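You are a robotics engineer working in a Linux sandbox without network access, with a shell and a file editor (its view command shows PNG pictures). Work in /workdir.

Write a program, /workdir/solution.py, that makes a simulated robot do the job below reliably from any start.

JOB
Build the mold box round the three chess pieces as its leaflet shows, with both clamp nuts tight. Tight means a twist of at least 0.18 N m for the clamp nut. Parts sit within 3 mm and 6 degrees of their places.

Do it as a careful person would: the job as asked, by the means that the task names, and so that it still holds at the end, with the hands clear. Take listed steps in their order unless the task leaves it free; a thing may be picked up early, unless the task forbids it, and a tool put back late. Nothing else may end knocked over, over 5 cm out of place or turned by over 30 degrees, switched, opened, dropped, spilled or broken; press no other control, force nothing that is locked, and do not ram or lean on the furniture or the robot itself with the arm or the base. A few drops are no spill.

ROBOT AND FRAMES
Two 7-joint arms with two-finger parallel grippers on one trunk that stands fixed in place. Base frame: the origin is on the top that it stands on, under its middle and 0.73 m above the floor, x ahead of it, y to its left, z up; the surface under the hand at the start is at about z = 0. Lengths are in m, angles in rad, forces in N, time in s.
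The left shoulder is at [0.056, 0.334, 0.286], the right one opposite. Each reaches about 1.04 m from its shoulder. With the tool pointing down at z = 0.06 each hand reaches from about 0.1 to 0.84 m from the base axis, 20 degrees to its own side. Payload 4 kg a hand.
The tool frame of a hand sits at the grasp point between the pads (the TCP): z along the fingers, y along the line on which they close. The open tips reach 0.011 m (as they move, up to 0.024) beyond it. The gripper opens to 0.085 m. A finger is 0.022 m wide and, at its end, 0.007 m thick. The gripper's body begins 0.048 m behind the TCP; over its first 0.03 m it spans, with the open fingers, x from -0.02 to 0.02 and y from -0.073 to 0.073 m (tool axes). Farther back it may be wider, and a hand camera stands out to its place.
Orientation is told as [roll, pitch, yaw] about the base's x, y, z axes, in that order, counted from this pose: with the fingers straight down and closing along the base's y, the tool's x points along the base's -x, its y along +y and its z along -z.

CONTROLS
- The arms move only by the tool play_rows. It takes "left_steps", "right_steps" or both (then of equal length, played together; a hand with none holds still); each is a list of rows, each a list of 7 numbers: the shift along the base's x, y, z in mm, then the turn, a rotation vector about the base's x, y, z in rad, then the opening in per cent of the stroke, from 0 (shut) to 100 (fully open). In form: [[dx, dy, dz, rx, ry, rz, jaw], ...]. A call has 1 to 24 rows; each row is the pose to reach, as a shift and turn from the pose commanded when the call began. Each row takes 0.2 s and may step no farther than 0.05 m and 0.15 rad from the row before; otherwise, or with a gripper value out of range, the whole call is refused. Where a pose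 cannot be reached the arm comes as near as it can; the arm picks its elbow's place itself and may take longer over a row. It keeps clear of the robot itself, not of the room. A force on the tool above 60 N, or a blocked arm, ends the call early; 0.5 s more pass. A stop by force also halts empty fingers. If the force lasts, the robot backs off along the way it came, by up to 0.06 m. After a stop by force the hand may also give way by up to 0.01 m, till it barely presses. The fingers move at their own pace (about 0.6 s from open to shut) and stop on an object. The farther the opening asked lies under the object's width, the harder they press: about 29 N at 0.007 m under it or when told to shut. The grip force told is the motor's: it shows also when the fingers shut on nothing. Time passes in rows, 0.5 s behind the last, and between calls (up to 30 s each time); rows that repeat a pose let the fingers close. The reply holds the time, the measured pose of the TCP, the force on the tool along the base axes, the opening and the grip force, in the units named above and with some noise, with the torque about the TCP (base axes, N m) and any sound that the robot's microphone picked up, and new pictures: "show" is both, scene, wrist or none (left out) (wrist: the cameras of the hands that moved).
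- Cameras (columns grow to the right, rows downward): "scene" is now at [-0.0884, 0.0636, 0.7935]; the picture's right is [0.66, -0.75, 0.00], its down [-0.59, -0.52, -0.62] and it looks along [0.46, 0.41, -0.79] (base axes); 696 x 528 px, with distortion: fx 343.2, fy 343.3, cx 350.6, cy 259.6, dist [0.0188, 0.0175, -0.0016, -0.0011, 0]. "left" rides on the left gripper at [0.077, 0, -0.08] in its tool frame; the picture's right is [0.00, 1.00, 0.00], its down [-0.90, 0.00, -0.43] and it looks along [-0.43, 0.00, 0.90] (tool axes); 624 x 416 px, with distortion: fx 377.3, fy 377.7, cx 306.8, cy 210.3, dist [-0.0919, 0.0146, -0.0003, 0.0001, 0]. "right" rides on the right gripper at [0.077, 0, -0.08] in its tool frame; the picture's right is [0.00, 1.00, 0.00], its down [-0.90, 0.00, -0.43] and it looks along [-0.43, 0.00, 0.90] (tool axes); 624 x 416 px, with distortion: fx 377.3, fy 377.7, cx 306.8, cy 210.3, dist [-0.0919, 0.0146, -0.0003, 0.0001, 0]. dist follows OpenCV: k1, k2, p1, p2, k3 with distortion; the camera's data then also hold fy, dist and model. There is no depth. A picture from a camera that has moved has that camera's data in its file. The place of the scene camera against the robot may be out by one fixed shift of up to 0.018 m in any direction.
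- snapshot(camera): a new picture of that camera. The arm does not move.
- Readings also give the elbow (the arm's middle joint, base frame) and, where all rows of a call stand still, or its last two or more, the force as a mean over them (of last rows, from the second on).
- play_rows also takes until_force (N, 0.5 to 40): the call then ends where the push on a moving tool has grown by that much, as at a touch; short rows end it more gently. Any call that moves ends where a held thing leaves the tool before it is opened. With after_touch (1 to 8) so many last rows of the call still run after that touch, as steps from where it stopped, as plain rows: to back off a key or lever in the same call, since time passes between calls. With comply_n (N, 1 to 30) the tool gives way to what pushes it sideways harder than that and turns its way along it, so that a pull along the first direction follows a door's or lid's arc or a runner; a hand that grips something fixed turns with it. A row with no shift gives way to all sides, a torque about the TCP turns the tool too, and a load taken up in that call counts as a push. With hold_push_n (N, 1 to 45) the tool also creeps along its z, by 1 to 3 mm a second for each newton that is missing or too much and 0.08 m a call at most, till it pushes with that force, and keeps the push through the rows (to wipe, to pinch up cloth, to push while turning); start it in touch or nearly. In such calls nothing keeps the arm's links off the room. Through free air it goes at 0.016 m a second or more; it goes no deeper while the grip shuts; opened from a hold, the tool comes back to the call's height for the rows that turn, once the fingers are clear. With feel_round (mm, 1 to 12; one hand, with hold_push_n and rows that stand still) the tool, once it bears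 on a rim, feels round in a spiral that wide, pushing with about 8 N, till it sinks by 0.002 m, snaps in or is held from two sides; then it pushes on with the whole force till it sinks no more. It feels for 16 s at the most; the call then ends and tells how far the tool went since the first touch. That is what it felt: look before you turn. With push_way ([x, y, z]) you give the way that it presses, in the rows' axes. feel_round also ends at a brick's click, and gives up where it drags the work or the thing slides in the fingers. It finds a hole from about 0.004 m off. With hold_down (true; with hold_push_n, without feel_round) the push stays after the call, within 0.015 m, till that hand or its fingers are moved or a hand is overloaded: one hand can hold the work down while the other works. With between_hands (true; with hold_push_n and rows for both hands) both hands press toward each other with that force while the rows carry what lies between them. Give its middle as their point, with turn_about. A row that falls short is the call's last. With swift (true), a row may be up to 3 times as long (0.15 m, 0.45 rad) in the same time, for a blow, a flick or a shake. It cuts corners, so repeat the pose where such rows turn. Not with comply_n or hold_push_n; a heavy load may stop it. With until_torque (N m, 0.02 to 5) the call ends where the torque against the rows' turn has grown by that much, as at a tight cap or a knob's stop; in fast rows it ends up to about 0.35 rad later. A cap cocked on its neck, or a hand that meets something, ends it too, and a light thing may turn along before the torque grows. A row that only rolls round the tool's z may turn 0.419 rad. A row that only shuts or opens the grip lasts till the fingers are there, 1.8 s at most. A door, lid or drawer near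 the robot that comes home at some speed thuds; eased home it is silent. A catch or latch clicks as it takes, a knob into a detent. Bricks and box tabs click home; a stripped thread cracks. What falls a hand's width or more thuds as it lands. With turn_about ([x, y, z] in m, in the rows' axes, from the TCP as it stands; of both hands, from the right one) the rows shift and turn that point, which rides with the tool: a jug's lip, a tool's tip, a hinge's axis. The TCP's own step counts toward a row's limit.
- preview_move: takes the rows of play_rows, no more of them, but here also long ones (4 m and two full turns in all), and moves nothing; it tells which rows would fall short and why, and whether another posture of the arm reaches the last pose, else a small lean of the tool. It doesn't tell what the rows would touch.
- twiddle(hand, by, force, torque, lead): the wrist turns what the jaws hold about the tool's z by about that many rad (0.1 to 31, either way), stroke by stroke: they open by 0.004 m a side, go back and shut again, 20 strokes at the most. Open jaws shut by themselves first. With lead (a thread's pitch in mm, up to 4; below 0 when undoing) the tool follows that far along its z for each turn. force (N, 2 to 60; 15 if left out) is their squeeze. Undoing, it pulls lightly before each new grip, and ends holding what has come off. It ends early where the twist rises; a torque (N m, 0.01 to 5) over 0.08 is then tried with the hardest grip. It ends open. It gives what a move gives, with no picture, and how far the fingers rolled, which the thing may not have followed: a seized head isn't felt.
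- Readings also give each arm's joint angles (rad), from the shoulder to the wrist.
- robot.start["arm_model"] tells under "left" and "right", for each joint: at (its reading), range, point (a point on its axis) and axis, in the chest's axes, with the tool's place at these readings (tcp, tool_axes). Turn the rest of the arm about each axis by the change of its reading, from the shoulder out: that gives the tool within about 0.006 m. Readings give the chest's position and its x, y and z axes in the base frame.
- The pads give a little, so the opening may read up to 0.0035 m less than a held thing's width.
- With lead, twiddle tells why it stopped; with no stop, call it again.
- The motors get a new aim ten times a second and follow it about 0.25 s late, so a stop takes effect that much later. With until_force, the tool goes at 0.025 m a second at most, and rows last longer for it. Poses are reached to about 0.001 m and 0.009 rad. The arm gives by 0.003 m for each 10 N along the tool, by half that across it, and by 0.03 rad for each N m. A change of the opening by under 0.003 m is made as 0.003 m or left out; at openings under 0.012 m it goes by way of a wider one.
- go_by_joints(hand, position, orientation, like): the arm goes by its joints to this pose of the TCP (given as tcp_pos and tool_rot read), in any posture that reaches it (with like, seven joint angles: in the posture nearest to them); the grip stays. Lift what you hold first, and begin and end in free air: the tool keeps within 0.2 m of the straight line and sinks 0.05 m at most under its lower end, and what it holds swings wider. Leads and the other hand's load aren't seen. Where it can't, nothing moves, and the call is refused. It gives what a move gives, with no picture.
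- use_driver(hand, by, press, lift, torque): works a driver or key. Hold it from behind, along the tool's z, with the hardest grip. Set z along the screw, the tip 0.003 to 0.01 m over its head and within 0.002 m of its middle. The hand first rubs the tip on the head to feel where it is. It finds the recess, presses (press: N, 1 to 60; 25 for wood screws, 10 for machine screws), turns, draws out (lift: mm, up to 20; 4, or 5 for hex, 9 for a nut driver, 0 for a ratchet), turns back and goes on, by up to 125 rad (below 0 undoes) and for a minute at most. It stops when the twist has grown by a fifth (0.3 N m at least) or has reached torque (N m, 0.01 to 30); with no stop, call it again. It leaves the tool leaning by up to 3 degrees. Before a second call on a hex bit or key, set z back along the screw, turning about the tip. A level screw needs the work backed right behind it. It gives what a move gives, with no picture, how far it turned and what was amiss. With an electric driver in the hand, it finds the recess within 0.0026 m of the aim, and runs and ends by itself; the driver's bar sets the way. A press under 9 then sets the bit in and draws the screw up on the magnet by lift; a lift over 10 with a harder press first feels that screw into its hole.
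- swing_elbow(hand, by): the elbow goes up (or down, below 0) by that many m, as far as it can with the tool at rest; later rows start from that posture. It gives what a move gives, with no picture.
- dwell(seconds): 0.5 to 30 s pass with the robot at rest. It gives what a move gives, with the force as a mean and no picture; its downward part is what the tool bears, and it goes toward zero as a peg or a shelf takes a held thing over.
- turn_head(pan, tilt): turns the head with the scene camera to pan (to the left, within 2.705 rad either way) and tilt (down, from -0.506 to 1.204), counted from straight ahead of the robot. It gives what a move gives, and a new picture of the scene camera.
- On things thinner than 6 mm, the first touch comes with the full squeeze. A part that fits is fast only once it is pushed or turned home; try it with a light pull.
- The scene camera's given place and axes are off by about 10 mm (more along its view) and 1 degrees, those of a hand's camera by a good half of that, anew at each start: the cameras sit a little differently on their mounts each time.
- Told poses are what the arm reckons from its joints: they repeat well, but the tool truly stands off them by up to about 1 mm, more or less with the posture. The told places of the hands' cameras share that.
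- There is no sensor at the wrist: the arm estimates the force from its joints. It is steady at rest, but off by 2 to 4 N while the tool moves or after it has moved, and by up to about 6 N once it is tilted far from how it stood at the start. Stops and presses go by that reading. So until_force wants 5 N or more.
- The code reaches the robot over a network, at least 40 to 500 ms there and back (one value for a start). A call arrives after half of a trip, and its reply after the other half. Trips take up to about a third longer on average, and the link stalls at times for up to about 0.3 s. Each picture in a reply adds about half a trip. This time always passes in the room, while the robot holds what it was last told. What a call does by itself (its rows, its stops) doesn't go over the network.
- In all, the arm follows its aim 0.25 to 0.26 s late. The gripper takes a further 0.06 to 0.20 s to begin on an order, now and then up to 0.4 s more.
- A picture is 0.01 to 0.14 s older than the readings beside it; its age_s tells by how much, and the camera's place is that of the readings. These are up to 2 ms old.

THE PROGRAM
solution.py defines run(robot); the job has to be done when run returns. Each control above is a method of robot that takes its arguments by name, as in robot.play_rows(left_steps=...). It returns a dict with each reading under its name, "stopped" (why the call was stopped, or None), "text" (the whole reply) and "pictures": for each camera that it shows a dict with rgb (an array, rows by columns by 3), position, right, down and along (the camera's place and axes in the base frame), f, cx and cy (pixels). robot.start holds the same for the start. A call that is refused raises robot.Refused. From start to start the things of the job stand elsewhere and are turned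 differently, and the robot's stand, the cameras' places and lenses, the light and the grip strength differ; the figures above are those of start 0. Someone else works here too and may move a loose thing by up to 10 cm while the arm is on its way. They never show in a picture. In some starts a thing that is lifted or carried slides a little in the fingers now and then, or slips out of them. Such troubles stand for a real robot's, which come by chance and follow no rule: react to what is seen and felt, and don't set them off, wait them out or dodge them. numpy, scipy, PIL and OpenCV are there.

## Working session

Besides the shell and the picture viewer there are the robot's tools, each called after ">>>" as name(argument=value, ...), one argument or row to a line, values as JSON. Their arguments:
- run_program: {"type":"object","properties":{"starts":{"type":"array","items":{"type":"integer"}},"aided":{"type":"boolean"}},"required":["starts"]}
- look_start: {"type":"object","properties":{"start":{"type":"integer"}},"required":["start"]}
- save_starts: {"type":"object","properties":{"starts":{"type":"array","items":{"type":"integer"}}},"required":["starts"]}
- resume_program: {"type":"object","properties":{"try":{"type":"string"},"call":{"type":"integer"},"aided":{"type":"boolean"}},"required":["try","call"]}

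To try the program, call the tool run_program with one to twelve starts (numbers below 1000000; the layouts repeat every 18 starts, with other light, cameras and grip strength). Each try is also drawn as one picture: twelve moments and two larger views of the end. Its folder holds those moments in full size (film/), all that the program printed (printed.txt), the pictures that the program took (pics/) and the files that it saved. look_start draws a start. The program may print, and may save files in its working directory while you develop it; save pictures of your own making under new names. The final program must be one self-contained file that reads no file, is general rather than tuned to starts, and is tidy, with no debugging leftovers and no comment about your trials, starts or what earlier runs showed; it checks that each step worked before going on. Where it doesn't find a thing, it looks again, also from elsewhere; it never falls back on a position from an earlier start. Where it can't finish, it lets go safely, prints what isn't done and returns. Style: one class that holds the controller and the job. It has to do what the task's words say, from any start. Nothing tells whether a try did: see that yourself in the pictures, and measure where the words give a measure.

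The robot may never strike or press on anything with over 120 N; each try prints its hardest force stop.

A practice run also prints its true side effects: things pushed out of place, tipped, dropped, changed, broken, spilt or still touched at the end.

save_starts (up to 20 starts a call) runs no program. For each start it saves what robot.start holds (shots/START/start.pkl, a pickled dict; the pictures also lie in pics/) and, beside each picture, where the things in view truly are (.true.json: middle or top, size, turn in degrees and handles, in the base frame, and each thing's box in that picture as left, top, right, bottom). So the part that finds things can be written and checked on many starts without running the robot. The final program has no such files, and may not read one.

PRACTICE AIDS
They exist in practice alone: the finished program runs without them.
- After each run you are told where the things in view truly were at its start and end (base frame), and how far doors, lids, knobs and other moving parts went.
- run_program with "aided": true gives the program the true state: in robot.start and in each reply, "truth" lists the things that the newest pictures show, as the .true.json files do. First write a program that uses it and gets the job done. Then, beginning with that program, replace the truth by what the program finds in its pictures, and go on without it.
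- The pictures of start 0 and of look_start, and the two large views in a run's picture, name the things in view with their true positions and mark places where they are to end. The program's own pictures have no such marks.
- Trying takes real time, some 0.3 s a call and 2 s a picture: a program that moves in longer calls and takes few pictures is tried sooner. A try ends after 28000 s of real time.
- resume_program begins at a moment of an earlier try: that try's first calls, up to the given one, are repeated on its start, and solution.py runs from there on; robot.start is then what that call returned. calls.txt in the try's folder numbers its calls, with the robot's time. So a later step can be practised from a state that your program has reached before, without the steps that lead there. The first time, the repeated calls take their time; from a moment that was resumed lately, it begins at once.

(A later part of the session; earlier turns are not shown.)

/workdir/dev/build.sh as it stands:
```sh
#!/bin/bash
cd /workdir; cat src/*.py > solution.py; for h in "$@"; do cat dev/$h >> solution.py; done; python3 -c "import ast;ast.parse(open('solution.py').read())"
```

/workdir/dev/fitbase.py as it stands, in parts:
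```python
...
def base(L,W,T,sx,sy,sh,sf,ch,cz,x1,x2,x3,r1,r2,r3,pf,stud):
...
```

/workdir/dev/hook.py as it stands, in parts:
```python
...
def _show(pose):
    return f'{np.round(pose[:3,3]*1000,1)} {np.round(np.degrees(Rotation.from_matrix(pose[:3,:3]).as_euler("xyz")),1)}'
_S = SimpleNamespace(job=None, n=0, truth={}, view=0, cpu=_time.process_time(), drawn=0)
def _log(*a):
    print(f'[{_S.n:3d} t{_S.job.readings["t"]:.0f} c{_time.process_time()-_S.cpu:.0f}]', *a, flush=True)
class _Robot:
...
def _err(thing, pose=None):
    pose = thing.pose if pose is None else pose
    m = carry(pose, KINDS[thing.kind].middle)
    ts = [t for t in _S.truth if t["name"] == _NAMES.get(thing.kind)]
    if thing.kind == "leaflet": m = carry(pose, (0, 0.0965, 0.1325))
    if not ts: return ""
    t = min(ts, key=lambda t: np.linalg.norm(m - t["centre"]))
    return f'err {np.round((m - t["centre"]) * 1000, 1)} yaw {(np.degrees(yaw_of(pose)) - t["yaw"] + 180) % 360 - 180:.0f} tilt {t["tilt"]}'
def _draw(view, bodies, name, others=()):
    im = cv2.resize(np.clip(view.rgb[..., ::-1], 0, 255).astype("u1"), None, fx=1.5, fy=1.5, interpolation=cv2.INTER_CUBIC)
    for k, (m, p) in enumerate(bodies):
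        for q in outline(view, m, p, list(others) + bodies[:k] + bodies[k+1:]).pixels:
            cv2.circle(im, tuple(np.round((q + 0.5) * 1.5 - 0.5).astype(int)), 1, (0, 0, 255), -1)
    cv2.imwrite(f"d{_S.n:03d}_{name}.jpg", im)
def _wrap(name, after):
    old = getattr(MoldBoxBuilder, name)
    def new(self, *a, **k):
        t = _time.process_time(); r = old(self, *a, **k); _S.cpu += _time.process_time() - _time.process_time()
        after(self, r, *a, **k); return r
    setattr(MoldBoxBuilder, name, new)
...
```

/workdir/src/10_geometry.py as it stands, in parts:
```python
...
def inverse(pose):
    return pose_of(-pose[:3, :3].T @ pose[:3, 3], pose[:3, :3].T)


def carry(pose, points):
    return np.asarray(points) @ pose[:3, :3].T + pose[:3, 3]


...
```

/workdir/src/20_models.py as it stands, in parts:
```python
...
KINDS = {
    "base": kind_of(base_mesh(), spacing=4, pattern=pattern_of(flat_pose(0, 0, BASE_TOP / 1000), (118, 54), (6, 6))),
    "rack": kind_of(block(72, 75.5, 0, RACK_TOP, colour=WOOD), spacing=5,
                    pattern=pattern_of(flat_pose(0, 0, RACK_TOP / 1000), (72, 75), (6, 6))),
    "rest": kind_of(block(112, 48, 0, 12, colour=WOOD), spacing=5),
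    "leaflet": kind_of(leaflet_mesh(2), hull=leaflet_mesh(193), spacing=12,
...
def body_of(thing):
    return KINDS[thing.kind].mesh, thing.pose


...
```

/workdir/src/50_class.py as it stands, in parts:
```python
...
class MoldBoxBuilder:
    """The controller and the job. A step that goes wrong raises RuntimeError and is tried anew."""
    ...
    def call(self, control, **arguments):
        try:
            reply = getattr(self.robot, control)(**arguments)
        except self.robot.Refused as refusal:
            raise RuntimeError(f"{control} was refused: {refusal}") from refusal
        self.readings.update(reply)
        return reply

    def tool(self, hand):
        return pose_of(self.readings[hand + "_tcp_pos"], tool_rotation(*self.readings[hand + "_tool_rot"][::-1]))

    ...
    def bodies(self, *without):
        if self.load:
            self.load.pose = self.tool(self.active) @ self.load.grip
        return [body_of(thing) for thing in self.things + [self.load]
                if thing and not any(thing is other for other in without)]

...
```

```bash
cd /workdir && sed -n 1,420p src/50_class.py
```

```text
# ----------------------------------------------------------------------------
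# The job
# ----------------------------------------------------------------------------

FLIGHT = 0.112          # the least height of the hand and its load on their way, above the studs
HIGH = 0.42             # a height from which the arm may go by its joints, above the leaflets
LEANS = np.radians([0, 10, 20, 30, 40, 50])
TOUCH = 9               # N that end a careful descent
KIT_RADIUS = 0.55       # how far from the base the kit's parts are looked for
PITCH = 1.0             # mm a turn, of the studs' thread
SNUG, TIGHT = 0.12, 0.3  # N m
SETBACKS = 14           # how many steps may go wrong before the job is given up


class MoldBoxBuilder:
    """The controller and the job. A step that goes wrong raises RuntimeError and is tried anew."""

    def __init__(self, robot):
        self.robot = robot
        self.readings = dict(robot.start)
        chest = pose_of(robot.start["chest position"], np.array(robot.start["chest axes"]).T)
        self.arms = {hand: arm_of(robot.start["arm_model"][hand], chest) for hand in HANDS}
        self.trunk = trunk_cloud(self.arms.values())
        self.parked = {hand: self.arm_cloud(hand) for hand in HANDS}
        self.jaws = {hand: STROKE for hand in HANDS}
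        self.casts = {camera: [] for camera in HANDS + ("scene",)}
        self.mounts = {}
        self.active = None
        self.load = None
        self.base = None
        self.tight = False
        self.things, self.spots = [], []
        self.overview, self.album = [], []
        self.steps = leaflet_steps()
        self.seats = [seat for step in self.steps for seat in step]

    # ---- Controller ----

    def call(self, control, **arguments):
        try:
            reply = getattr(self.robot, control)(**arguments)
        except self.robot.Refused as refusal:
            raise RuntimeError(f"{control} was refused: {refusal}") from refusal
        self.readings.update(reply)
        return reply

    def tool(self, hand):
        return pose_of(self.readings[hand + "_tcp_pos"], tool_rotation(*self.readings[hand + "_tool_rot"][::-1]))

    def joints(self, hand):
        return np.array(self.readings[hand + "_joint angles"])

    def width(self, hand):
        return self.readings[hand + "_gripper_width"]

    def play(self, hand, poses, **options):
        """Plays one row for each pose; tells whether the hand got to the last."""
        for batch in np.array_split(np.array(poses), (len(poses) + 23) // 24):
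            steps = [step_between(self.tool(hand), pose) * [1000, 1000, 1000, 1, 1, 1] for pose in batch]
            rows = [[*map(float, step), float(100 * self.jaws[hand] / STROKE)] for step in steps]
            stopped = self.call("play_rows", **{hand + "_steps": rows}, **options)["stopped"]
            if stopped or (np.abs(step_between(self.tool(hand), batch[-1])) > [0.005] * 3 + [0.04] * 3).any():
                return False
        return True

    def follow_path(self, hand, path, stride=0.03):
        return self.play(hand, paced(path, stride, True) + path[-1:])

    def move(self, hand, goal, stride=0.03):
        return self.follow_path(hand, line(self.tool(hand), goal), stride)

    def descend(self, hand, goal, stride=0.005):
        """Goes straight to a pose, or to where the hand or its load first bears on something."""
        return self.play(hand, paced(line(self.tool(hand), goal), stride, False), until_force=TOUCH)

    def set_jaws(self, hand, opening):
        self.jaws[hand] = min(opening, STROKE)
        self.play(hand, [self.tool(hand)] * 2)

    def lowest_point(self, hand, pose):
        low = lowest(pose, gripper_boxes(self.load_width(hand)))
        if self.load:
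            low = min(low, carry(pose @ self.load.grip, KINDS[self.load.kind].mesh.points)[:, 2].min())
        return low

    def load_width(self, hand):
        return KINDS[self.load.kind].width if self.load else self.jaws[hand]

    def rise(self, hand):
        """Takes the hand straight up to the height of flight."""
        pose = self.tool(hand)
        short = FLIGHT - self.lowest_point(hand, pose)
        if short > 0.002:
            self.move(hand, shifted(pose, UP * short), 0.015)

    def arm_cloud(self, hand):
        tool, elbow = self.tool(hand), self.readings[hand + "_elbow"]
        wrist = carry(tool, (0, 0, -0.31))
        return np.vstack([rod(self.arms[hand].shoulder, elbow, 0.07), rod(elbow, wrist, 0.06),
                          rod(wrist, carry(tool, (0, 0, -0.08)), 0.11)])

    def cloud(self, hand, without=(), above=-1.0):
        """Points on all that a hand could run into while the other one is parked."""
        points = np.vstack([carry(thing.pose, KINDS[thing.kind].cloud) for thing in self.things
                            if not any(thing is other for other in without)]
                           + [self.trunk, self.parked[HANDS[hand == "left"]]])
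        return points[points[:, 2] > above]

    def passable(self, hand, path, cloud):
        """Whether the joints can follow a path with the hand and its load clear of everything."""
        arm, joints, boxes = self.arms[hand], self.joints(hand), gripper_boxes(self.load_width(hand))
        least = min(slack(arm, joints) - 0.01, 0.05)
        for pose in path:
            joints = follow(arm, joints, pose, 6)
            if slack(arm, joints) < least:
                return False
        gaps = [box_gap(pose, boxes, cloud) for pose in path[::2] + path[-1:]]
        if self.load:
            kind = KINDS[self.load.kind]
            box = kind.middle[None], kind.half[None]
            gaps = np.minimum(gaps, [box_gap(pose @ self.load.grip, box, cloud) for pose in path[::2] + path[-1:]])
        return min(gaps) >= min(0.012, gaps[0] - 0.002, gaps[-1] - 0.002)

    def find_route(self, hand, goal):
        start, cloud = self.tool(hand), self.cloud(hand, above=FLIGHT - 0.01)
        floor = max(pose[2, 3] + FLIGHT - self.lowest_point(hand, pose) for pose in (start, goal))
        for height, extra_turn, pivot in product((floor, floor + 0.07, floor + 0.19), (0, 2 * np.pi, -2 * np.pi),
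                                                 (None, self.arms[hand].shoulder)):
            path = route(start, goal, height, extra_turn, pivot)
            if self.passable(hand, path, cloud):
                return path
        return None

    def resting_pose(self, hand, bearing, radius, yaw):
        return pose_of(self.arms[hand].shoulder * [1, 1, 0] + [radius * np.cos(bearing), radius * np.sin(bearing), HIGH],
                       tool_rotation(yaw))

    def go_by_joints(self, hand, pose):
        self.call("go_by_joints", hand=hand, position=pose[:3, 3].tolist(), orientation=tool_angles(pose).tolist(),
                  like=upright_posture(self.arms[hand], pose).tolist())

    def unwind(self, hand, goal):
        """Goes high up and from there, by the joints, to an easy posture on the goal's side."""
        pose, shoulder = self.tool(hand), self.arms[hand].shoulder
        bearings = [np.arctan2(*(carry(end, (0, 0, -0.31)) - shoulder)[1::-1]) for end in (pose, goal)]
        if pose[2, 3] < HIGH - 0.02:
            high = self.resting_pose(hand, bearings[0], 0.4, tool_angles(pose)[2])
            self.follow_path(hand, self.find_route(hand, high) or route(pose, high, 0, 0))
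        if self.tool(hand)[2, 3] > HIGH - 0.03:
            self.go_by_joints(hand, self.resting_pose(hand, bearings[1], 0.4, bearings[1] + np.pi))

    def travel(self, hand, goal):
        """Takes a hand through free air to a pose, with the other hand parked."""
        if self.active not in (None, hand):
            self.park(self.active)
        self.active = hand
        self.rise(hand)
        for _ in range(3):
            path = self.find_route(hand, goal)
            arrived = path is not None and self.follow_path(hand, path, 0.03 if self.load else 0.045)
            self.check_load(hand)
            if arrived:
                if abs(self.joints(hand)[2]) > 0.5:
                    self.call("swing_elbow", hand=hand, by=0.3)
                return
            self.unwind(hand, goal)
        raise RuntimeError(f"the {hand} hand found no way")

    def park(self, hand):
        bearing = 1.6 if hand == "left" else -1.6
        goal, self.active = self.resting_pose(hand, bearing, 0.27, bearing + np.pi), None
        self.rise(hand)
        self.unwind(hand, goal)
        if self.tool(hand)[2, 3] > HIGH - 0.03:
            self.go_by_joints(hand, goal)
        self.parked[hand] = self.arm_cloud(hand)

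    def strain(self, hand, pose, opening, cloud, least=0.001):
        """How awkward a pose is for the joints and how cramped; infinite where it can't be had."""
        margin = slack(self.arms[hand], upright_posture(self.arms[hand], pose))
        if margin < 0.08:
            return np.inf
        gap = box_gap(pose, gripper_boxes(opening), cloud)
        return 0.08 / margin + 0.004 / gap if gap > least else np.inf

    def effort(self, hand, pose):
        """How far a hand has to go and to turn for a pose."""
        turning = np.abs(upright_posture(self.arms[hand], pose) - self.joints(hand)).max()
        return 0.06 * turning + (0.3 if self.active not in (None, hand) else 0)

    # ---- Looking ----

    def look(self, camera, picture=None):
        picture = picture or self.robot.snapshot(camera=camera)["pictures"][camera]
        self.casts[camera].append(colour_cast(picture["rgb"]))
        view = view_of(picture, np.median(self.casts[camera], axis=0))
        view.camera, view.pose = camera, view.told @ self.mounts.get(camera, np.eye(4))
        if camera in HANDS:
            view.fingers = [(finger_mesh(self.width(camera)), self.tool(camera))]
        return view

    def look_round(self):
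        """Pictures of the whole table from the head."""
        return [self.look("scene", self.call("turn_head", pan=pan, tilt=1.0)["pictures"]["scene"])
                for pan in (0.75, 0.0, -0.75)]

    def bodies(self, *without):
        if self.load:
            self.load.pose = self.tool(self.active) @ self.load.grip
        return [body_of(thing) for thing in self.things + [self.load]
                if thing and not any(thing is other for other in without)]

    def vantages(self, hand, target, distance, avoid=()):
        """Poses from which a hand's camera sees a point, best first, unlike the yaws to avoid."""
        cloud, found = self.cloud(hand, above=FLIGHT - 0.01), []
        for slant in (0.0, 0.3, -0.3, 0.6, -0.6, 0.9, -0.9):
            for yaw in np.arange(0.15, 2 * np.pi, np.pi / 8):
                pose = aimed_tool(target, distance * (1 + 0.4 * slant ** 2), yaw, slant)
                cost = self.strain(hand, pose, STROKE, cloud, 0.02)
                sight = carry(pose, CAMERA_AT) - target
                along = np.clip((cloud - target) @ sight / (sight @ sight), 0, 1)[:, None]
                if (cost < np.inf and self.lowest_point(hand, pose) > FLIGHT
                        and np.linalg.norm(cloud - target - along * sight, axis=1).min() > 0.025):
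                    cost += sum(np.exp(3 * np.cos(yaw - other) - 3) for other in avoid)
                    found.append((cost + abs(slant) + self.effort(hand, pose), pose))
            if len(found) >= 10:
                break
        return sorted(found, key=lambda option: option[0])

    def look_at(self, target, distance, hands=None, avoid=()):
        """A picture of a point from the hand that is best placed for it, or None."""
        options = [(cost, hand, pose) for hand in hands or ([self.active] if self.load else self.mounts)
                   for cost, pose in self.vantages(hand, target, distance, avoid)[:2]]
        loaded = self.load
        for _, hand, pose in sorted(options, key=lambda option: option[0])[:2]:
            try:
                self.travel(hand, pose)
                return self.look(hand)
            except RuntimeError as trouble:
                if loaded and not self.load:
                    raise
                print(trouble)
        return None

    def fit_base(self, views, pose, doubt, reaches=(8, 4, 2.5)):
        """Fits the base together with the posts and the frame on it; other things only hide some of it."""
        seats = [seat for seat in self.seats if seat.part and seat.kind in ("post", "frame")]
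        mesh = joined(KINDS["base"].mesh, *(moved(KINDS[seat.kind].mesh, seat.pose) for seat in seats))
        return fit(views, mesh, pose, doubt, self.bodies(self.base, *(seat.part for seat in seats)), reaches)

    def find_base(self, view):
        """The base's pose as one picture shows it, from afar or with a camera yet to be calibrated."""
        pose = search([view], KINDS["base"], [body_of(thing) for thing in self.things if thing.kind == "leaflet"])[0]
        results = []
        for yaw in (0, np.pi):
            result = self.fit_base([view], pose @ flat_pose(0, 0, 0, yaw), doubt_of(12, 12, 1, 4), (16, 12, 6))
            results.append(self.fit_base([view], result.pose, doubt_of(5, 5, 2, 2), (6, 3, 2.5)))
        return min(results, key=lambda result: result.miss)

    def calibrate(self):
        """Finds how each hand's camera sits on its mount, from looks at the base from all round."""
        sightings, self.album = [], []
        for hand in HANDS:
            yaws = []
            for along in (0.05, -0.05, 0.03, -0.03, 0.0, 0.0):
                view = self.look_at(carry(self.base.pose, (along, 0, 0)), 0.27 + 0.01 * len(yaws), [hand], yaws)
                if view is None:
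                    break
                yaws.append(tool_angles(self.tool(hand))[2])
                result = self.find_base(view)
                if result.support > 0.7:
                    self.album.append(view)
                    sightings.append((hand, view.told, inverse(view.pose) @ result.pose))
                    self.base.pose = flat_pose(*result.pose[:2, 3], 0, yaw_of(result.pose))
                if sum(sighting[0] == hand for sighting in sightings) == 4:
                    break
        if len(sightings) < 3:
            raise RuntimeError("the mold base was not seen well enough")
        self.base.pose, self.mounts, error = solve_mounts(sightings, self.base.pose)
        if error > 0.002:
            self.mounts = {}
            raise RuntimeError("the looks at the mold base don't agree")
        for view in self.album:
            view.pose = view.told @ self.mounts[view.camera]

    def get_bearings(self):
        """Finds the leaflets and the base from the head, then calibrates the hand cameras."""
        for hand in HANDS:
            self.move(hand, shifted(self.tool(hand), UP * (HIGH - self.tool(hand)[2, 3])))
            self.park(hand)
        self.things, self.overview = [], self.look_round()
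        for _ in range(4):
            pose, score = search(self.overview, KINDS["leaflet"], self.bodies())
            if score < 0.6:
                break
            self.things.append(thing_of("leaflet", pose))
        pose, score = search(self.overview, KINDS["base"], self.bodies())
        if score < 0.25:
            raise RuntimeError("the mold base is not in sight")
        self.base = thing_of("base", pose)
        self.things.append(self.base)
        self.calibrate()

    def known(self, kind):
        return [thing for thing in self.things if thing.kind == kind]

    def forget(self, thing):
        self.things = [other for other in self.things if other is not thing]

    def notice(self, view):
        """Brings the small loose parts up to date with a picture."""
        for colour, names in SMALL_PARTS.items():
            for part in [part for name in names for part in self.loose(name)]:
                distance = np.linalg.norm(middle_of(part) - view.pose[:3, 3])
                score, in_sight = agreement(view, *body_of(part), self.bodies(part))
                if in_sight < 0.7 or (score > 0.6 and distance > 1.1 * part.seen_from) or distance > 0.6:
                    continue
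                pixel = project(view, carry(part.pose, KINDS[part.kind].cloud.mean(0)))
                found = recognise(view, pixel, names, part.pose[2, 3], self.bodies(part))
                if found:
                    self.adopt(part, view, *found)
                elif score < 0.5 or (distance < 0.3 and not part.sure):
                    self.forget(part)
            for pixel in blobs(view, colour, self.bodies()):
                found = recognise(view, pixel, names, 0.0, self.bodies())
                if (found and apart(found[1], self.base.pose) < KIT_RADIUS
                        and all(apart(found[1], thing.pose) > 0.018 for thing in self.things)):
                    self.things.append(thing_of(None, np.eye(4)))
                    self.adopt(self.things[-1], view, *found)

    def adopt(self, part, view, kind, pose):
        """Takes over what a picture shows of a part. It is sure once a close look bears out an earlier one."""
        distance = np.linalg.norm(pose[:3, 3] - view.pose[:3, 3])
        part.sure = distance < 0.3 and apart(part.pose, pose) < 0.006
        if kind == "post":
            pose, plain = turned_by_grooves(view, pose)
            part.sure &= plain > 0.4
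        part.kind, part.pose, part.seen_from = kind, pose, distance

    def loose(self, kind):
        return [thing for thing in self.known(kind) if not any(thing is seat.part for seat in self.seats)]

    def lookouts(self, centre):
        """Points of the table to look at, nearest to a centre first."""
        points = [centre * [1, 1, 0] + [0.2 * i, 0.24 * j, 0] for i, j in product(range(-3, 4), repeat=2)]
        points = [point for point in points if point[0] > 0.02 and np.linalg.norm(point[:2] - centre[:2]) < 0.6]
        return sorted(points, key=lambda point: np.linalg.norm(point - centre))

    def locate(self, name, views):
        """Finds the rack or the frame roughly in some pictures, then measures it from two sides."""
        kind = KINDS[name]
        pose, score = search(views, kind, self.bodies())
        if score < 0.3:
            return
        views, yaws = [], []
        for _ in range(2):
            view = self.look_at(pose[:3, 3], 0.33, avoid=yaws)
            if view is not None:
                views.append(view)
                yaws.append(tool_angles(self.tool(view.camera))[2])
        pose, score = search(views, kind, self.bodies()) if views else (None, 0)
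        if score > 0.4:
            self.things += (fit_rack if name == "rack" else fit_frame)(views, pose, self.bodies())
        self.album += views

    def survey(self):
        """Looks over the table round the base till all the kit is found."""
        for name in ("frame", "rack"):
            self.locate(name, self.overview + self.album)
        for view in self.album:
            self.notice(view)
        for target in self.lookouts(self.base.pose[:3, 3])[1:]:
            if all(len(self.known(seat.kind)) >= sum(other.kind == seat.kind for other in step)
                   for step in self.steps for seat in step):
                break
            self.scan(target, 0.42)
        for leaflet in self.known("leaflet"):
            result = fit(self.album, *body_of(leaflet), doubt_of(20, 0.5, 0.3, 4), self.bodies(leaflet), (24, 12, 6, 3))
            if result.support > 0.35:
                leaflet.pose = result.pose

    def scan(self, target, distance, avoid=()):
        """Looks at a point of the table for whatever is still missing."""
        view = self.look_at(target, distance, avoid=avoid)
        if view is not None:
            self.album.append(view)
            for name in ("frame", "rack"):
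                if not self.known(name) and not (self.load and self.load.kind == name):
                    self.locate(name, [view])
            self.notice(view)

    def seek(self, kind, centre):
        """Looks for a part, near where it was first, then farther off and from other sides."""
        for distance in (0.36, 0.3):
            for target in self.lookouts(centre):
                self.scan(target, distance, [tool_angles(self.tool(self.active))[2]] if self.active else [])
                if self.loose(kind):
                    return
        raise RuntimeError(f"no {kind} was found")

    def track_base(self, view, guess=None):
        """Brings the base's pose, and that of the parts on it, up to date; tells whether it was seen."""
        result = self.fit_base([view], self.base.pose if guess is None else guess, doubt_of(2, 0.4, 0.1, 1))
        if result.support < 0.55 or result.count < 40:
            return False
        pose = flat_pose(*result.pose[:2, 3], 0, yaw_of(result.pose))
        for part in (seat.part for seat in self.seats if seat.part):
            part.pose = pose @ inverse(self.base.pose) @ part.pose
        self.base.pose = pose
        return True

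    def watch_base(self, yaws):
        """A picture of the whole base, unlike the yaws given; the base is searched for if it has been moved."""
        for distance in (0.3, 0.36, 0.42):
            view = self.look_at(self.base.pose[:3, 3], distance, avoid=yaws)
            if view is not None:
                yaws.append(tool_angles(self.tool(view.camera))[2])
                if self.track_base(view) or self.track_base(view, self.find_base(view).pose):
```

```bash
cd /workdir && sed -n 421,810p src/50_class.py; cat dev/hook.py; cat dev/nut1.py
```

```text
                    return view
        raise RuntimeError("the mold base was not found")

    def sits(self, seat, view):
        """Whether a picture shows a seat's part in place, or None where too little of it is in sight."""
        part, others = seat.part, self.bodies(seat.part)
        if "wall" in seat.kind:
            return shows_wall(view, part, others)
        result = fit([view], KINDS[seat.kind].face, part.pose, doubt_of(1.5, 0.5, 0.5, 1.5), others, (6, 3, 2.5))
        if result.count < 40:
            return None
        return result.support > 0.45 and apart(result.pose, part.pose) < 0.0025

    # ---- Planning ----

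    def hover_over(self, pose, kind, grasp):
        """The tool's pose over a grasp, high enough for the part to clear everything."""
        return shifted(pose @ grasp, UP * (FLIGHT - min(lowest(pose @ grasp, gripper_boxes(kind.width)),
                                                        carry(pose, kind.mesh.points)[:, 2].min())))

    def handling(self, hand, kind, pose, grasp, cloud):
        """The strain of holding a part at a pose in this grasp, and of the way up from there."""
        opening = kind.width + kind.room
        if (pose @ grasp)[2, 2] > -0.5 or lowest(pose @ grasp, gripper_boxes(kind.width)) < 0.001:
            return np.inf
        low = self.strain(hand, pose @ grasp, opening, cloud)
        return low if low == np.inf else max(low, self.strain(hand, self.hover_over(pose, kind, grasp), opening, cloud))

    def plan(self, parts, targets):
        """The easiest way to take one of the parts to one of the targets (seat, pose), or None."""
        kind, best = KINDS[parts[0].kind], SimpleNamespace(cost=np.inf)
        for size, hand, sign in product(LEANS, self.mounts, (1, -1)):
            if 2 * size >= best.cost or (size == 0 and sign < 0):
                continue
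            grasps, cloud = list(grasps_of(kind, sign * size)), self.cloud(hand, parts)
            picks = []
            for part in parts:
                around = self.cloud(hand, [part])
                for k, (_, off, grasp) in enumerate(grasps):
                    cost = self.handling(hand, kind, part.pose, grasp, around) + 2 * size + 8 * off
                    if cost < np.inf:
                        cost += self.effort(hand, part.pose @ grasp) + part.failed.count((hand, sign * size, k))
                        picks.append((cost, part, k))
            places = {}
            for cost, part, k in sorted(picks, key=lambda pick: pick[0])[:6]:
                for (number, (seat, pose)), way in product(enumerate(targets), range(kind.turns)):
                    if cost >= best.cost or (seat and seat.kind == "nut" and size):
                        break
                    turned_pose = pose @ flat_pose(0, 0, 0, 2 * np.pi * way / kind.turns)
                    key = number, k // kind.spins, (k + way * kind.spins // kind.turns) % kind.spins
                    if key not in places:
                        places[key] = self.handling(hand, kind, turned_pose, grasps[k][2], cloud)
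                    if cost + places[key] < best.cost:
                        postures = [upright_posture(self.arms[hand], at @ grasps[k][2]) for at in (part.pose, turned_pose)]
                        total = cost + places[key] + 0.04 * np.abs(postures[0] - postures[1]).max()
                        if total < best.cost:
                            best = SimpleNamespace(cost=total, hand=hand, part=part, grasp=grasps[k][2], seat=seat,
                                                   name=(hand, sign * size, k), target=turned_pose)
        return best if best.cost < np.inf else None

    def plan_for(self, parts, seats):
        """A plan to take a part to a seat, or else to a spot on the table from where that can be done."""
        targets = [(seat, self.base.pose @ seat.pose) for seat in seats]
        plan = self.plan(parts, targets)
        for spot in self.free_spots(parts) if plan is None else ():
            stops = [thing_of(parts[0].kind, flat_pose(*spot, 0, yaw)) for yaw in (0, np.pi / 4, np.pi / 2, np.pi)]
            stops = [stop for stop in stops[:4 if parts[0].kind == "post" else 1] if self.plan([stop], targets)]
            plan = stops and self.plan(parts, [(None, stop.pose) for stop in stops])
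            if plan:
                break
        return plan

    def free_spots(self, without):
        """Places where small parts stood and that are clear now, the easiest to reach first."""
        cloud = self.cloud("left", without)[:, :2]
        spots = [spot for spot in self.spots if np.linalg.norm(cloud - spot, axis=1).min() > 0.035]
        return sorted(spots, key=lambda spot: min(abs(np.linalg.norm(spot - arm.shoulder[:2]) - 0.45)
                                                  for arm in self.arms.values()))

    # ---- Handling ----

    def measure(self, part, view):
        """Brings a part's pose up to date from close by; tells whether it is sure."""
        if "wall" in part.kind:
            rack = min(self.known("rack"), key=lambda rack: apart(rack.pose, part.pose))
            result = fit([view], *body_of(rack), doubt_of(2, 0.4, 0.1, 0.5), self.bodies(rack))
            part.sure = result.support > 0.5
            if part.sure:
                shift = flat_pose(*result.pose[:2, 3], 0, yaw_of(result.pose)) @ inverse(rack.pose)
                for thing in [rack] + self.loose("long wall") + self.loose("short wall"):
                    thing.pose = shift @ thing.pose
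        elif part.kind == "frame":
            result = fit([view], *body_of(part), doubt_of(4, 2, 3, 3), self.bodies(part), axes=part.pose)
            part.sure = result.support > 0.6
            if part.sure:
                part.pose = result.pose
            else:
                self.forget(part)
        self.notice(view)
        return part.sure and any(thing is part for thing in self.things)

    def approach(self, seats):
        """Hovers over a part for one of the seats and returns the plan for it, once a close look bears it out."""
        name, centre = seats[0].kind, self.base.pose[:3, 3]
        plan = None
        for _ in range(8):
            if not self.loose(name):
                self.seek(name, centre)
            plan = plan or self.plan_for(self.loose(name), seats)
            if not plan:
                for part in self.loose(name):
                    self.forget(part)
                raise RuntimeError(f"there is no way to take the {name}")
            part, kind, hand = plan.part, KINDS[name], plan.hand
            self.jaws[hand] = kind.width + kind.room
            self.travel(hand, self.hover_over(part.pose, kind, plan.grasp))
            centre, tried, plan = part.pose[:3, 3], plan.name, None
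            if self.measure(part, self.look(hand)) and part.kind == name:
                plan = self.plan_for([part], seats)
                step = plan and step_between(self.tool(hand), self.hover_over(part.pose, kind, plan.grasp))
                if plan and plan.hand == hand and np.linalg.norm(step[:3]) < 0.02 and np.linalg.norm(step[3:]) < 0.3:
                    return plan
            else:
                part.failed.append(tried)
        raise RuntimeError(f"the {name} could not be made out")

    def check_load(self, hand):
        if self.load and self.width(hand) < KINDS[self.load.kind].width - 0.0042:
            name, self.load = self.load.kind, None
            raise RuntimeError(f"the {name} slipped out of the fingers")

    def reach_round(self, hand, part, grasp):
        """Lets the open fingers down round a part."""
        goal = part.pose @ grasp
        self.descend(hand, goal)
        if np.linalg.norm(self.tool(hand)[:3, 3] - goal[:3, 3]) > 0.0035:
            raise RuntimeError(f"the fingers did not get round the {part.kind}")

    def pick(self, plan):
        hand, part, kind = plan.hand, plan.part, KINDS[plan.part.kind]
        goal, seen = part.pose @ plan.grasp, part.pose
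        top = carry(part.pose, kind.mesh.points)[:, 2].max()
        part.failed.append(plan.name)
        self.move(hand, self.hover_over(part.pose, kind, plan.grasp))
        self.descend(hand, shifted(goal, UP * (top + 0.012 - lowest(goal, gripper_boxes(kind.width)))), 0.01)
        if not shows_part(self.look(hand), part, self.bodies(part)):
            part.sure = False
            raise RuntimeError(f"the {part.kind} is not where it was")
        self.reach_round(hand, part, plan.grasp)
        self.set_jaws(hand, 0)
        if not -0.0042 < self.width(hand) - kind.width < 0.002:
            raise RuntimeError(f"the fingers did not close on the {part.kind}")
        self.forget(part)
        part.failed.pop()
        self.load, part.home = part, seen
        part.grip = part.taken = inverse(self.tool(hand)) @ part.pose
        if part.kind == "frame":
            self.things.append(thing_of("rest", flat_pose(*seen[:2, 3], 0, yaw_of(seen))))
        elif seen[2, 3] < 0.001:
            self.spots.append(seen[:2, 3])
        self.rise(hand)
        self.check_load(hand)

    def feel_grip(self, hand, view):
        """Brings the load's pose in the fingers up to date; it is taken to have slid only where that is plain."""
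        part, tool = self.load, self.tool(hand)
        face, others = KINDS[part.kind].face, self.bodies(part)
        result = fit([view], face, tool @ part.taken, np.array([1.5, 0.8, 0.4, 2, 3, 2]) / 1000, others, axes=tool)
        if result.support < 0.6:
            slid = fit([view], face, tool @ part.taken, np.array([4, 1, 5, 4, 80, 4]) / 1000, others,
                       (20, 12, 6, 3, 2.5), axes=tool)
            if slid.support > max(0.6, result.support + 0.2):
                result, part.taken = slid, inverse(tool) @ slid.pose
        if result.support > 0.5:
            part.grip = inverse(tool) @ result.pose
        return result

    def insert(self, plan):
        """Carries the load to its seat and lets it down into it."""
        hand, part, seat = plan.hand, self.load, plan.seat
        way = inverse(self.base.pose) @ plan.target

        def goal(height):
            return shifted(self.base.pose @ way, UP * height) @ inverse(part.grip)

        def seated():
            self.check_load(hand)
            return (self.tool(hand) @ part.grip)[2, 3] - seat.pose[2, 3] - seat.stop < min(0.005, (seat.depth - seat.stop) / 2)

        high = max(FLIGHT - seat.pose[2, 3], seat.depth + 0.015)
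        self.travel(hand, goal(high))
        for _ in range(3):
            for height in (seat.depth + 0.012, seat.depth + 0.004):
                view = self.look(hand)
                if not self.track_base(view):
                    self.watch_base([])
                    self.travel(hand, goal(high))
                    view = self.look(hand)
                    self.track_base(view)
                self.feel_grip(hand, view)
                self.move(hand, goal(height), 0.012)
                self.check_load(hand)
            self.descend(hand, goal(seat.stop - 0.0015), 0.003)
            if not seated():
                self.play(hand, [self.tool(hand)] * 2, hold_push_n=TOUCH, feel_round=3, push_way=[0, 0, -1])
                self.descend(hand, shifted(self.tool(hand), UP * (goal(seat.stop - 0.0015) - self.tool(hand))[2, 3]), 0.003)
            if seated():
                return
            self.move(hand, shifted(self.tool(hand), UP * (goal(high) - self.tool(hand))[2, 3]), 0.012)
        raise RuntimeError(f"the {part.kind} did not go into its seat")

    def release(self, hand):
        part, kind = self.load, KINDS[self.load.kind]
        part.pose, self.load = self.tool(hand) @ part.grip, None
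        self.things.append(part)
        self.set_jaws(hand, kind.width + kind.room * 0.7)

    def set_down(self, hand, pose):
        """Puts the load down at a pose off the base, or right below if the hand finds no way there."""
        part = self.load
        try:
            self.travel(hand, self.hover_over(pose, KINDS[part.kind], inverse(part.grip)))
            self.feel_grip(hand, self.look(hand))
        except RuntimeError:
            if not self.load:
                raise
            pose = shifted(self.tool(hand) @ part.grip, -UP * self.lowest_point(hand, self.tool(hand)))
        goal = pose @ inverse(part.grip)
        self.descend(hand, shifted(goal, UP * 0.02), 0.01)
        self.descend(hand, shifted(goal, UP * -0.0015), 0.003)
        self.check_load(hand)
        self.release(hand)
        part.pose, part.sure, part.seen_from = pose, False, np.inf
        self.rise(hand)

    def let_go(self):
        """Frees the working hand; a part that is still in it goes back to where it was taken from."""
        hand = self.active
        if self.load:
            self.set_down(hand, self.load.home)
        elif hand:
            if self.jaws[hand] == 0:
                self.set_jaws(hand, self.width(hand) + 0.014)
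            self.rise(hand)

    # ---- The clamp nuts ----

    def twiddle(self, hand, turns, torque):
        """Turns the nut between the fingers; returns how far, in turns, and whether it got to the torque."""
        reply = self.call("twiddle", hand=hand, by=2 * np.pi * turns, force=20, torque=torque, lead=PITCH)
        self.jaws[hand] = self.width(hand)
        if reply["stopped"] and "twist" not in reply["stopped"]:
            raise RuntimeError(f"the nut could not be turned: {reply['stopped']}")
        return abs(reply["fingers rolled"]) / (2 * np.pi), bool(reply["stopped"])

    def roll(self, hand, angle, **options):
        tool, count = self.tool(hand), int(abs(angle) / 0.3) + 1
        self.play(hand, [tool @ flat_pose(0, 0, 0, angle * (k + 1) / count) for k in range(count)], **options)

    def start_nut(self, hand):
        """Lets the held nut take the thread and runs it down till it stands just clear of the frame."""
        self.roll(hand, 0.5 * np.sign(self.joints(hand)[6] or 1), hold_push_n=6)
        self.release(hand)
        self.twiddle(hand, 4.75, SNUG)

    def take_nut(self, seat):
        """Brings open fingers round a nut on its stud; returns the hand."""
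        kind = KINDS["nut"]
        plan = self.plan([seat.part], [(seat, seat.part.pose)])
        if not plan:
            raise RuntimeError("there is no way to the nut")
        self.jaws[plan.hand] = kind.width + 0.012
        for _ in range(3):
            self.travel(plan.hand, self.hover_over(seat.part.pose, kind, plan.grasp))
            if self.track_base(self.look(plan.hand)):
                self.move(plan.hand, shifted(seat.part.pose @ plan.grasp, UP * 0.016))
                self.reach_round(plan.hand, seat.part, plan.grasp)
                return plan.hand
            self.watch_base([])
        raise RuntimeError("the mold box could not be made out over the nut")

    def screw_down(self, hand, torque):
        """Turns the nut between the fingers till it takes a torque; returns the turns that this took."""
        total = 0
        for _ in range(4):
            turns, stopped = self.twiddle(hand, 2, torque)
            total += turns
            if stopped:
                return total
        raise RuntimeError("the nut does not get tight")

    def clamp(self):
        """Tightens the nuts in turn; a single one would lever the frame up over the nearer wall."""
        first, second = sorted(self.steps[-1], key=lambda seat: -apart(seat.part.pose, self.tool(self.active)))
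        hand = self.take_nut(second)
        self.screw_down(hand, SNUG)
        self.twiddle(hand, -0.4, SNUG)
        self.let_go()
        for visit, seat in enumerate([first, second] * 3):
            turns = self.screw_down(self.take_nut(seat), TIGHT)
            self.let_go()
            if visit >= 2 and turns < 0.15:
                self.tight = True
                return
        raise RuntimeError("the nuts do not stay tight")

    # ---- The steps ----

    def fill(self, seats):
        """Brings a part to one of the seats, which are all of one kind, or one stop nearer to them."""
        plan = self.approach(seats)
        hand, part, seat = plan.hand, plan.part, plan.seat
        self.pick(plan)
        if seat is None:
            self.set_down(hand, plan.target)
            return
        self.insert(plan)
        if part.kind == "nut":
            self.start_nut(hand)
        else:
            self.release(hand)
        seat.part, part.pose = part, self.base.pose @ seat.pose
        self.rise(hand)
        view = self.look(hand)
        if not (self.track_base(view) and self.sits(seat, view)):
            self.inspect()

    def inspect(self):
        """Looks at the parts on the base; a seat whose part is plainly not in it is free again."""
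        doubtful = [seat for seat in self.seats if seat.part]
        misses = {id(seat): 0 for seat in doubtful}
        yaws = []
        for _ in range(3):
            view = self.watch_base(yaws)
            for seat in list(doubtful):
                verdict = self.sits(seat, view)
                misses[id(seat)] += verdict is False
                if verdict:
                    doubtful = [other for other in doubtful if other is not seat]
            if not any(misses[id(seat)] for seat in doubtful):
                return
        for seat in doubtful:
            if misses[id(seat)] >= 2:
                print(f"a {seat.kind} is not in its seat")
                self.forget(seat.part)
                seat.part = None

    def advance(self):
        """Does the next thing that the job needs; tells whether there was one."""
        free = [seat for seat in self.seats if seat.part is None]
        if not self.mounts:
            self.get_bearings()
            self.survey()
        elif free:
            self.fill([seat for seat in free if seat.kind == free[0].kind])
        elif not self.tight:
            self.clamp()
            self.inspect()
        else:
            return False
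        return True

    def run(self):
        for setback in range(SETBACKS):
            try:
                self.let_go()
                if setback and self.mounts:
                    self.inspect()
                while self.advance():
                    pass
                break
            except RuntimeError as trouble:
                print(trouble)
        try:
            self.let_go()
            if self.active:
                self.park(self.active)
        except RuntimeError as trouble:
            print(trouble)
        undone = [f"a {seat.kind} is not in place" for seat in self.seats if seat.part is None]
        undone += [] if self.tight else ["the clamp nuts are not tight"]
        print("Not done: " + "; ".join(undone) if undone else "The mold box is built and clamped.")


def run(robot):
    MoldBoxBuilder(robot).run()


# ======== DEV HOOK (not part of the final program) ========
import time as _time, traceback as _tb, pickle as _pickle
np.set_printoptions(precision=3, suppress=True, linewidth=200)
_NAMES = {"base": "mold base", "rook": "resin rook", "bishop": "resin bishop", "pawn": "resin pawn", "post": "corner post",
          "frame": "top frame", "nut": "clamp nut", "long wall": "long wall", "short wall": "short wall", "leaflet": "leaflet"}
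def _show(pose):
    return f'{np.round(pose[:3,3]*1000,1)} {np.round(np.degrees(Rotation.from_matrix(pose[:3,:3]).as_euler("xyz")),1)}'
_S = SimpleNamespace(job=None, n=0, truth={}, view=0, cpu=_time.process_time(), drawn=0)
def _log(*a):
    print(f'[{_S.n:3d} t{_S.job.readings["t"]:.0f} c{_time.process_time()-_S.cpu:.0f}]', *a, flush=True)
class _Robot:
    def __init__(s, r): s.r = r; s.start = r.start; s.Refused = r.Refused; s.note(r.start)
    def note(s, reply):
        if reply.get("truth"): _S.truth = reply["truth"]
    def __getattr__(s, name):
        def f(**k):
            _S.n += 1
            reply = getattr(s.r, name)(**k); s.note(reply)
            if reply.get("stopped") : 
                h = k.get("hand") or ("left" if "left_steps" in k else "right")
                _log("   stopped", name, reply["stopped"], reply.get(h + "_tcp_pos"), reply.get(h + "_ft_force"), reply.get(h + "_gripper_width"))
            return reply
        return f
def _err(thing, pose=None):
    pose = thing.pose if pose is None else pose
    m = carry(pose, KINDS[thing.kind].middle)
    ts = [t for t in _S.truth if t["name"] == _NAMES.get(thing.kind)]
    if thing.kind == "leaflet": m = carry(pose, (0, 0.0965, 0.1325))
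    if not ts: return ""
    t = min(ts, key=lambda t: np.linalg.norm(m - t["centre"]))
    return f'err {np.round((m - t["centre"]) * 1000, 1)} yaw {(np.degrees(yaw_of(pose)) - t["yaw"] + 180) % 360 - 180:.0f} tilt {t["tilt"]}'
def _draw(view, bodies, name, others=()):
    im = cv2.resize(np.clip(view.rgb[..., ::-1], 0, 255).astype("u1"), None, fx=1.5, fy=1.5, interpolation=cv2.INTER_CUBIC)
    for k, (m, p) in enumerate(bodies):
        for q in outline(view, m, p, list(others) + bodies[:k] + bodies[k+1:]).pixels:
            cv2.circle(im, tuple(np.round((q + 0.5) * 1.5 - 0.5).astype(int)), 1, (0, 0, 255), -1)
    cv2.imwrite(f"d{_S.n:03d}_{name}.jpg", im)
def _wrap(name, after):
    old = getattr(MoldBoxBuilder, name)
    def new(self, *a, **k):
        t = _time.process_time(); r = old(self, *a, **k); _S.cpu += _time.process_time() - _time.process_time()
        after(self, r, *a, **k); return r
    setattr(MoldBoxBuilder, name, new)
def _things(self, *a, **k):
    for t in self.things: _log("  ", t.kind, _show(t.pose), t.sure, _err(t))
_wrap("get_bearings", lambda s, r: (_log("mounts", {h: _show(m) for h, m in s.mounts.items()}), _things(s)))
_wrap("survey", _things)
_wrap("find_base", lambda s, r, v: _log("find_base", v.camera, _show(r.pose), round(r.support, 2), r.count, round(r.miss, 2)))
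_wrap("unwind", lambda s, r, h, g: _log("unwind", h, s.joints(h)))
_wrap("travel", lambda s, r, h, g: _log("travel", h, np.round(g[:3, 3], 3), np.round(tool_angles(g), 2), "J", np.round(s.joints(h), 2)))
_wrap("plan", lambda s, r, parts, t: _log("plan", parts[0].kind, r and (round(r.cost, 2), r.name, np.round(r.part.pose[:2, 3], 3), r.seat and r.seat.pose[:2, 3])))
_wrap("measure", lambda s, r, p, v: (_log("measure", p.kind, r, _show(p.pose), _err(p)), _draw(v, [body_of(p)], "measure", s.bodies(p))))
_wrap("pick", lambda s, r, p: _log("picked", p.part.kind, "width", s.width(p.hand), "grip", _show(p.part.grip)))
_wrap("feel_grip", lambda s, r, h, v: (_log("  grip", _show(s.load.grip), round(r.support, 2), r.count, round(r.miss, 2), "w", s.width(h), _err(s.load, r.pose)),
      _draw(v, [(KINDS[s.load.kind].face, r.pose)], "grip", s.bodies(s.load))))
_wrap("fit_base", lambda s, r, *a: s.mounts and _log("  base", _show(r.pose), round(r.support, 2), r.count, round(r.miss, 2), _err(s.base, r.pose)))
_wrap("insert", lambda s, r, p: _log("inserted", p.part.kind, r, s.readings[p.hand + "_ft_force"]))
_wrap("fill", lambda s, r, seats: _log("filled", [(t["name"], np.round(1000 * carry(inverse(s.base.pose), t["centre"]), 1), t["tilt"], t["foot_top_z"]) for t in _S.truth if t["name"] == _NAMES[seats[0].kind]]))
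_look = MoldBoxBuilder.look
def _looked(self, camera, picture=None):
    view = _look(self, camera, picture)
    state = dict(n=_S.n, camera=camera, pose=view.pose, told=view.told, cast=np.median(self.casts[camera], axis=0), things=[dict(vars(t)) for t in self.things],
                 load=self.load and dict(vars(self.load)), tool=camera in HANDS and self.tool(camera), width=camera in HANDS and self.width(camera), truth=_S.truth)
    with open("looks.pkl", "ab") as f: _pickle.dump(state, f)
    return view
MoldBoxBuilder.look = _looked
def run(robot):
    _S.job = MoldBoxBuilder(_Robot(robot))
    try: _S.job.run()
    except Exception: _tb.print_exc(file=__import__("sys").stdout)
    _log("end")

def run(robot):
    J = _S.job = MoldBoxBuilder(_Robot(robot))
    D = np.pi / 180
    J.mounts = {"left": nudge([.0061, -.0028, .011, .3*D, 0, -.2*D]), "right": nudge([-.0021, .004, -.0097, -.4*D, .4*D, .1*D])}
    J.base = thing_of("base", flat_pose(0.378, 0.016, 0, -100.6 * D))
    J.things = [J.base, thing_of("leaflet", flat_pose(0.4965, -0.001, 0, -88 * D)), thing_of("rack", flat_pose(0.375, 0.265)),
                thing_of("nut", flat_pose(0.106, -0.015)), thing_of("nut", flat_pose(0.235, 0.293))]
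    for step in J.steps[:4]:
        for seat in step:
            seat.part = thing_of(seat.kind, J.base.pose @ seat.pose); J.things.append(seat.part)
    J.active = "left"
    J.jaws["left"] = J.width("left"); J.park("left")
    def nuts():
        return [(np.round(1000 * carry(inverse(J.base.pose), t["centre"]), 1), t["yaw"], t["tilt"], t["foot_top_z"]) for t in _S.truth if t["name"] in ("clamp nut", "mold base")]
    def measure(part, view):
        r = fit([view], KINDS['nut'].face, part.pose, doubt_of(3, 0.2, 0.05, 0.01), J.bodies(part)); part.pose = r.pose
        _log("measure", _show(r.pose), r.support, r.miss, _err(part)); _draw(view, [body_of(part)], "measure")
        return True
    J.measure = measure
    def state(tag):
        J.look(hand); _log(tag, nuts(), np.array(J.readings[hand + "_tcp_pos"]) * 1000, J.readings[hand + "_tool_rot"], J.readings[hand + "_ft_force"], J.readings[hand + "_moment"], J.joints(hand)[6])
    try:
        plan = J.approach(J.steps[4]); J.pick(plan); J.insert(plan); hand = plan.hand
        state("inserted")
        J.play(hand, paced(line(J.tool(hand), shifted(J.tool(hand), -0.008 * UP)), 0.001, False), until_force=5)
        state("touched")
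        J.call("dwell", seconds=0.5); state("dwell")
        for k in range(3):
            t = J.tool(hand)
            J.play(hand, [t @ pose_of((0, 0, 0), turn((0, 0, a))) for a in np.arange(1, 4) * 0.3], hold_push_n=6)
            print(J.readings["text"][-200:]); state("rolled")
            if abs(J.joints(hand)[6]) > 2.0 and k: break
        for k in range(12):
            r = J.call("twiddle", hand=hand, by=6.28, force=20, torque=0.25, lead=1.0)
            print(r["text"][-150:]); state("twiddled")
            if r["stopped"]: break
    except Exception: _tb.print_exc(file=__import__("sys").stdout)
```

```bash
cd /workdir && python - <<'E'
s=open('dev/hook.py').read()
s=s.replace('''def _err(thing, pose=None):
    pose = thing.pose if pose is None else pose
''','''def _err(thing, pose=None):
    pose = thing.pose if pose is None else pose
    if thing.kind not in _NAMES: return ""
''')
s=s.replace('''_look = MoldBoxBuilder.look''','''def _tr(self, *names):
    return [(t["name"][-5:], np.round(1000 * carry(inverse(self.base.pose), t["centre"]), 1), t["yaw"], t["tilt"]) for t in _S.truth if t["name"] in names]
_wrap("sits", lambda s, r, seat, v: r or (_log("  sits", seat.kind, seat.pose[:2, 3], r), r is False and _draw(v, [(KINDS[seat.kind].face, seat.part.pose)], "sits_" + seat.kind[:4], s.bodies(seat.part))))
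_wrap("inspect", lambda s, r: _log("inspected"))
_wrap("twiddle", lambda s, r, h, turns, torque: (_log("twiddle", h, turns, torque, r, s.readings["text"][-130:].replace("\\n", " | "), _show(s.tool(h))), _AID and (s.call("snapshot", camera=h), _log("     ", _tr(s, "clamp nut", "top frame", "mold base")))))
_wrap("set_down", lambda s, r, h, p: _log("set down", _show(p)))
_wrap("seek", lambda s, r, k, c: _log("sought", k))
_wrap("scan", lambda s, r, t, *a: _log("scan", t))
def _dump(self, *a):
    state = {k: v for k, v in vars(self).items() if k not in ("robot", "overview", "album")}
    state["readings"] = {k: v for k, v in state["readings"].items() if k not in ("pictures", "truth")}
    _pickle.dump(state, open(f"state_{_S.n:03d}.pkl", "wb"))
_wrap("advance", _dump)
_oldshows = shows_part
def shows_part(view, part, others):
    before = part.pose; r = _oldshows(view, part, others)
    _log("  shows", part.kind, r, np.round(1000 * (part.pose - before)[:3, 3], 1), _err(part))
    if not r: _draw(view, [body_of(part)], "shows", others)
    return r
_AID = False
_RESUME = None
_look = MoldBoxBuilder.look''')
s=s.replace('''    _S.job = MoldBoxBuilder(_Robot(robot))
    try:''','''    global _AID
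    _AID = bool(robot.start.get("truth"))
    if _RESUME:
        import base64, zlib
        _S.job = MoldBoxBuilder.__new__(MoldBoxBuilder)
        vars(_S.job).update(_pickle.loads(zlib.decompress(base64.b64decode(_RESUME[1]))), robot=_Robot(robot), overview=[], album=[])
        _S.job.readings.update(robot.start); _S.n = _RESUME[0]
        if "_after_resume" in globals(): _after_resume(_S.job)
    else:
        _S.job = MoldBoxBuilder(_Robot(robot))
    try:''')
s=s.replace('''if reply.get("stopped") : ''','''if name == "play_rows" and "feel_round" in k: _log("   feel", reply["text"][-200:].replace("\\n", " | "))
            if reply.get("stopped"):''')
open('dev/hook.py','w').write(s)
open('dev/resume.py','w').write('''import sys,glob,base64,zlib
run,n=sys.argv[1],int(sys.argv[2])
d=glob.glob(f"/workdir/runs/{run}*")[0]
b=base64.b64encode(zlib.compress(open(f"{d}/state_{n:03d}.pkl","rb").read())).decode()
open("/workdir/dev/res.py","w").write(f"\\n_RESUME = ({n}, {b!r})\\n")
print(d,len(b))
''')
E
dev/build.sh hook.py && python -c "import solution" && echo ok; ls runs; cat runs/006_start7/calls.txt | head -20
```

```text
ok
002_start1
003_start7
004_start7
005_start7
006_start7
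007_start7
008_start7
009_start7
010_start7
011_start7
1 2.0 s play_rows
2 9.5 s go_by_joints
3 11.2 s go_by_joints
4 13.0 s play_rows
5 21.1 s go_by_joints
6 22.8 s go_by_joints
7 24.3 s turn_head
8 25.9 s turn_head
9 27.6 s turn_head
10 38.1 s play_rows
11 42.1 s play_rows
12 43.8 s swing_elbow
13 43.9 s snapshot
14 47.6 s play_rows
15 50.6 s play_rows
16 52.2 s swing_elbow
17 52.3 s snapshot
18 56.0 s play_rows
19 56.0 s snapshot
20 61.5 s play_rows
```

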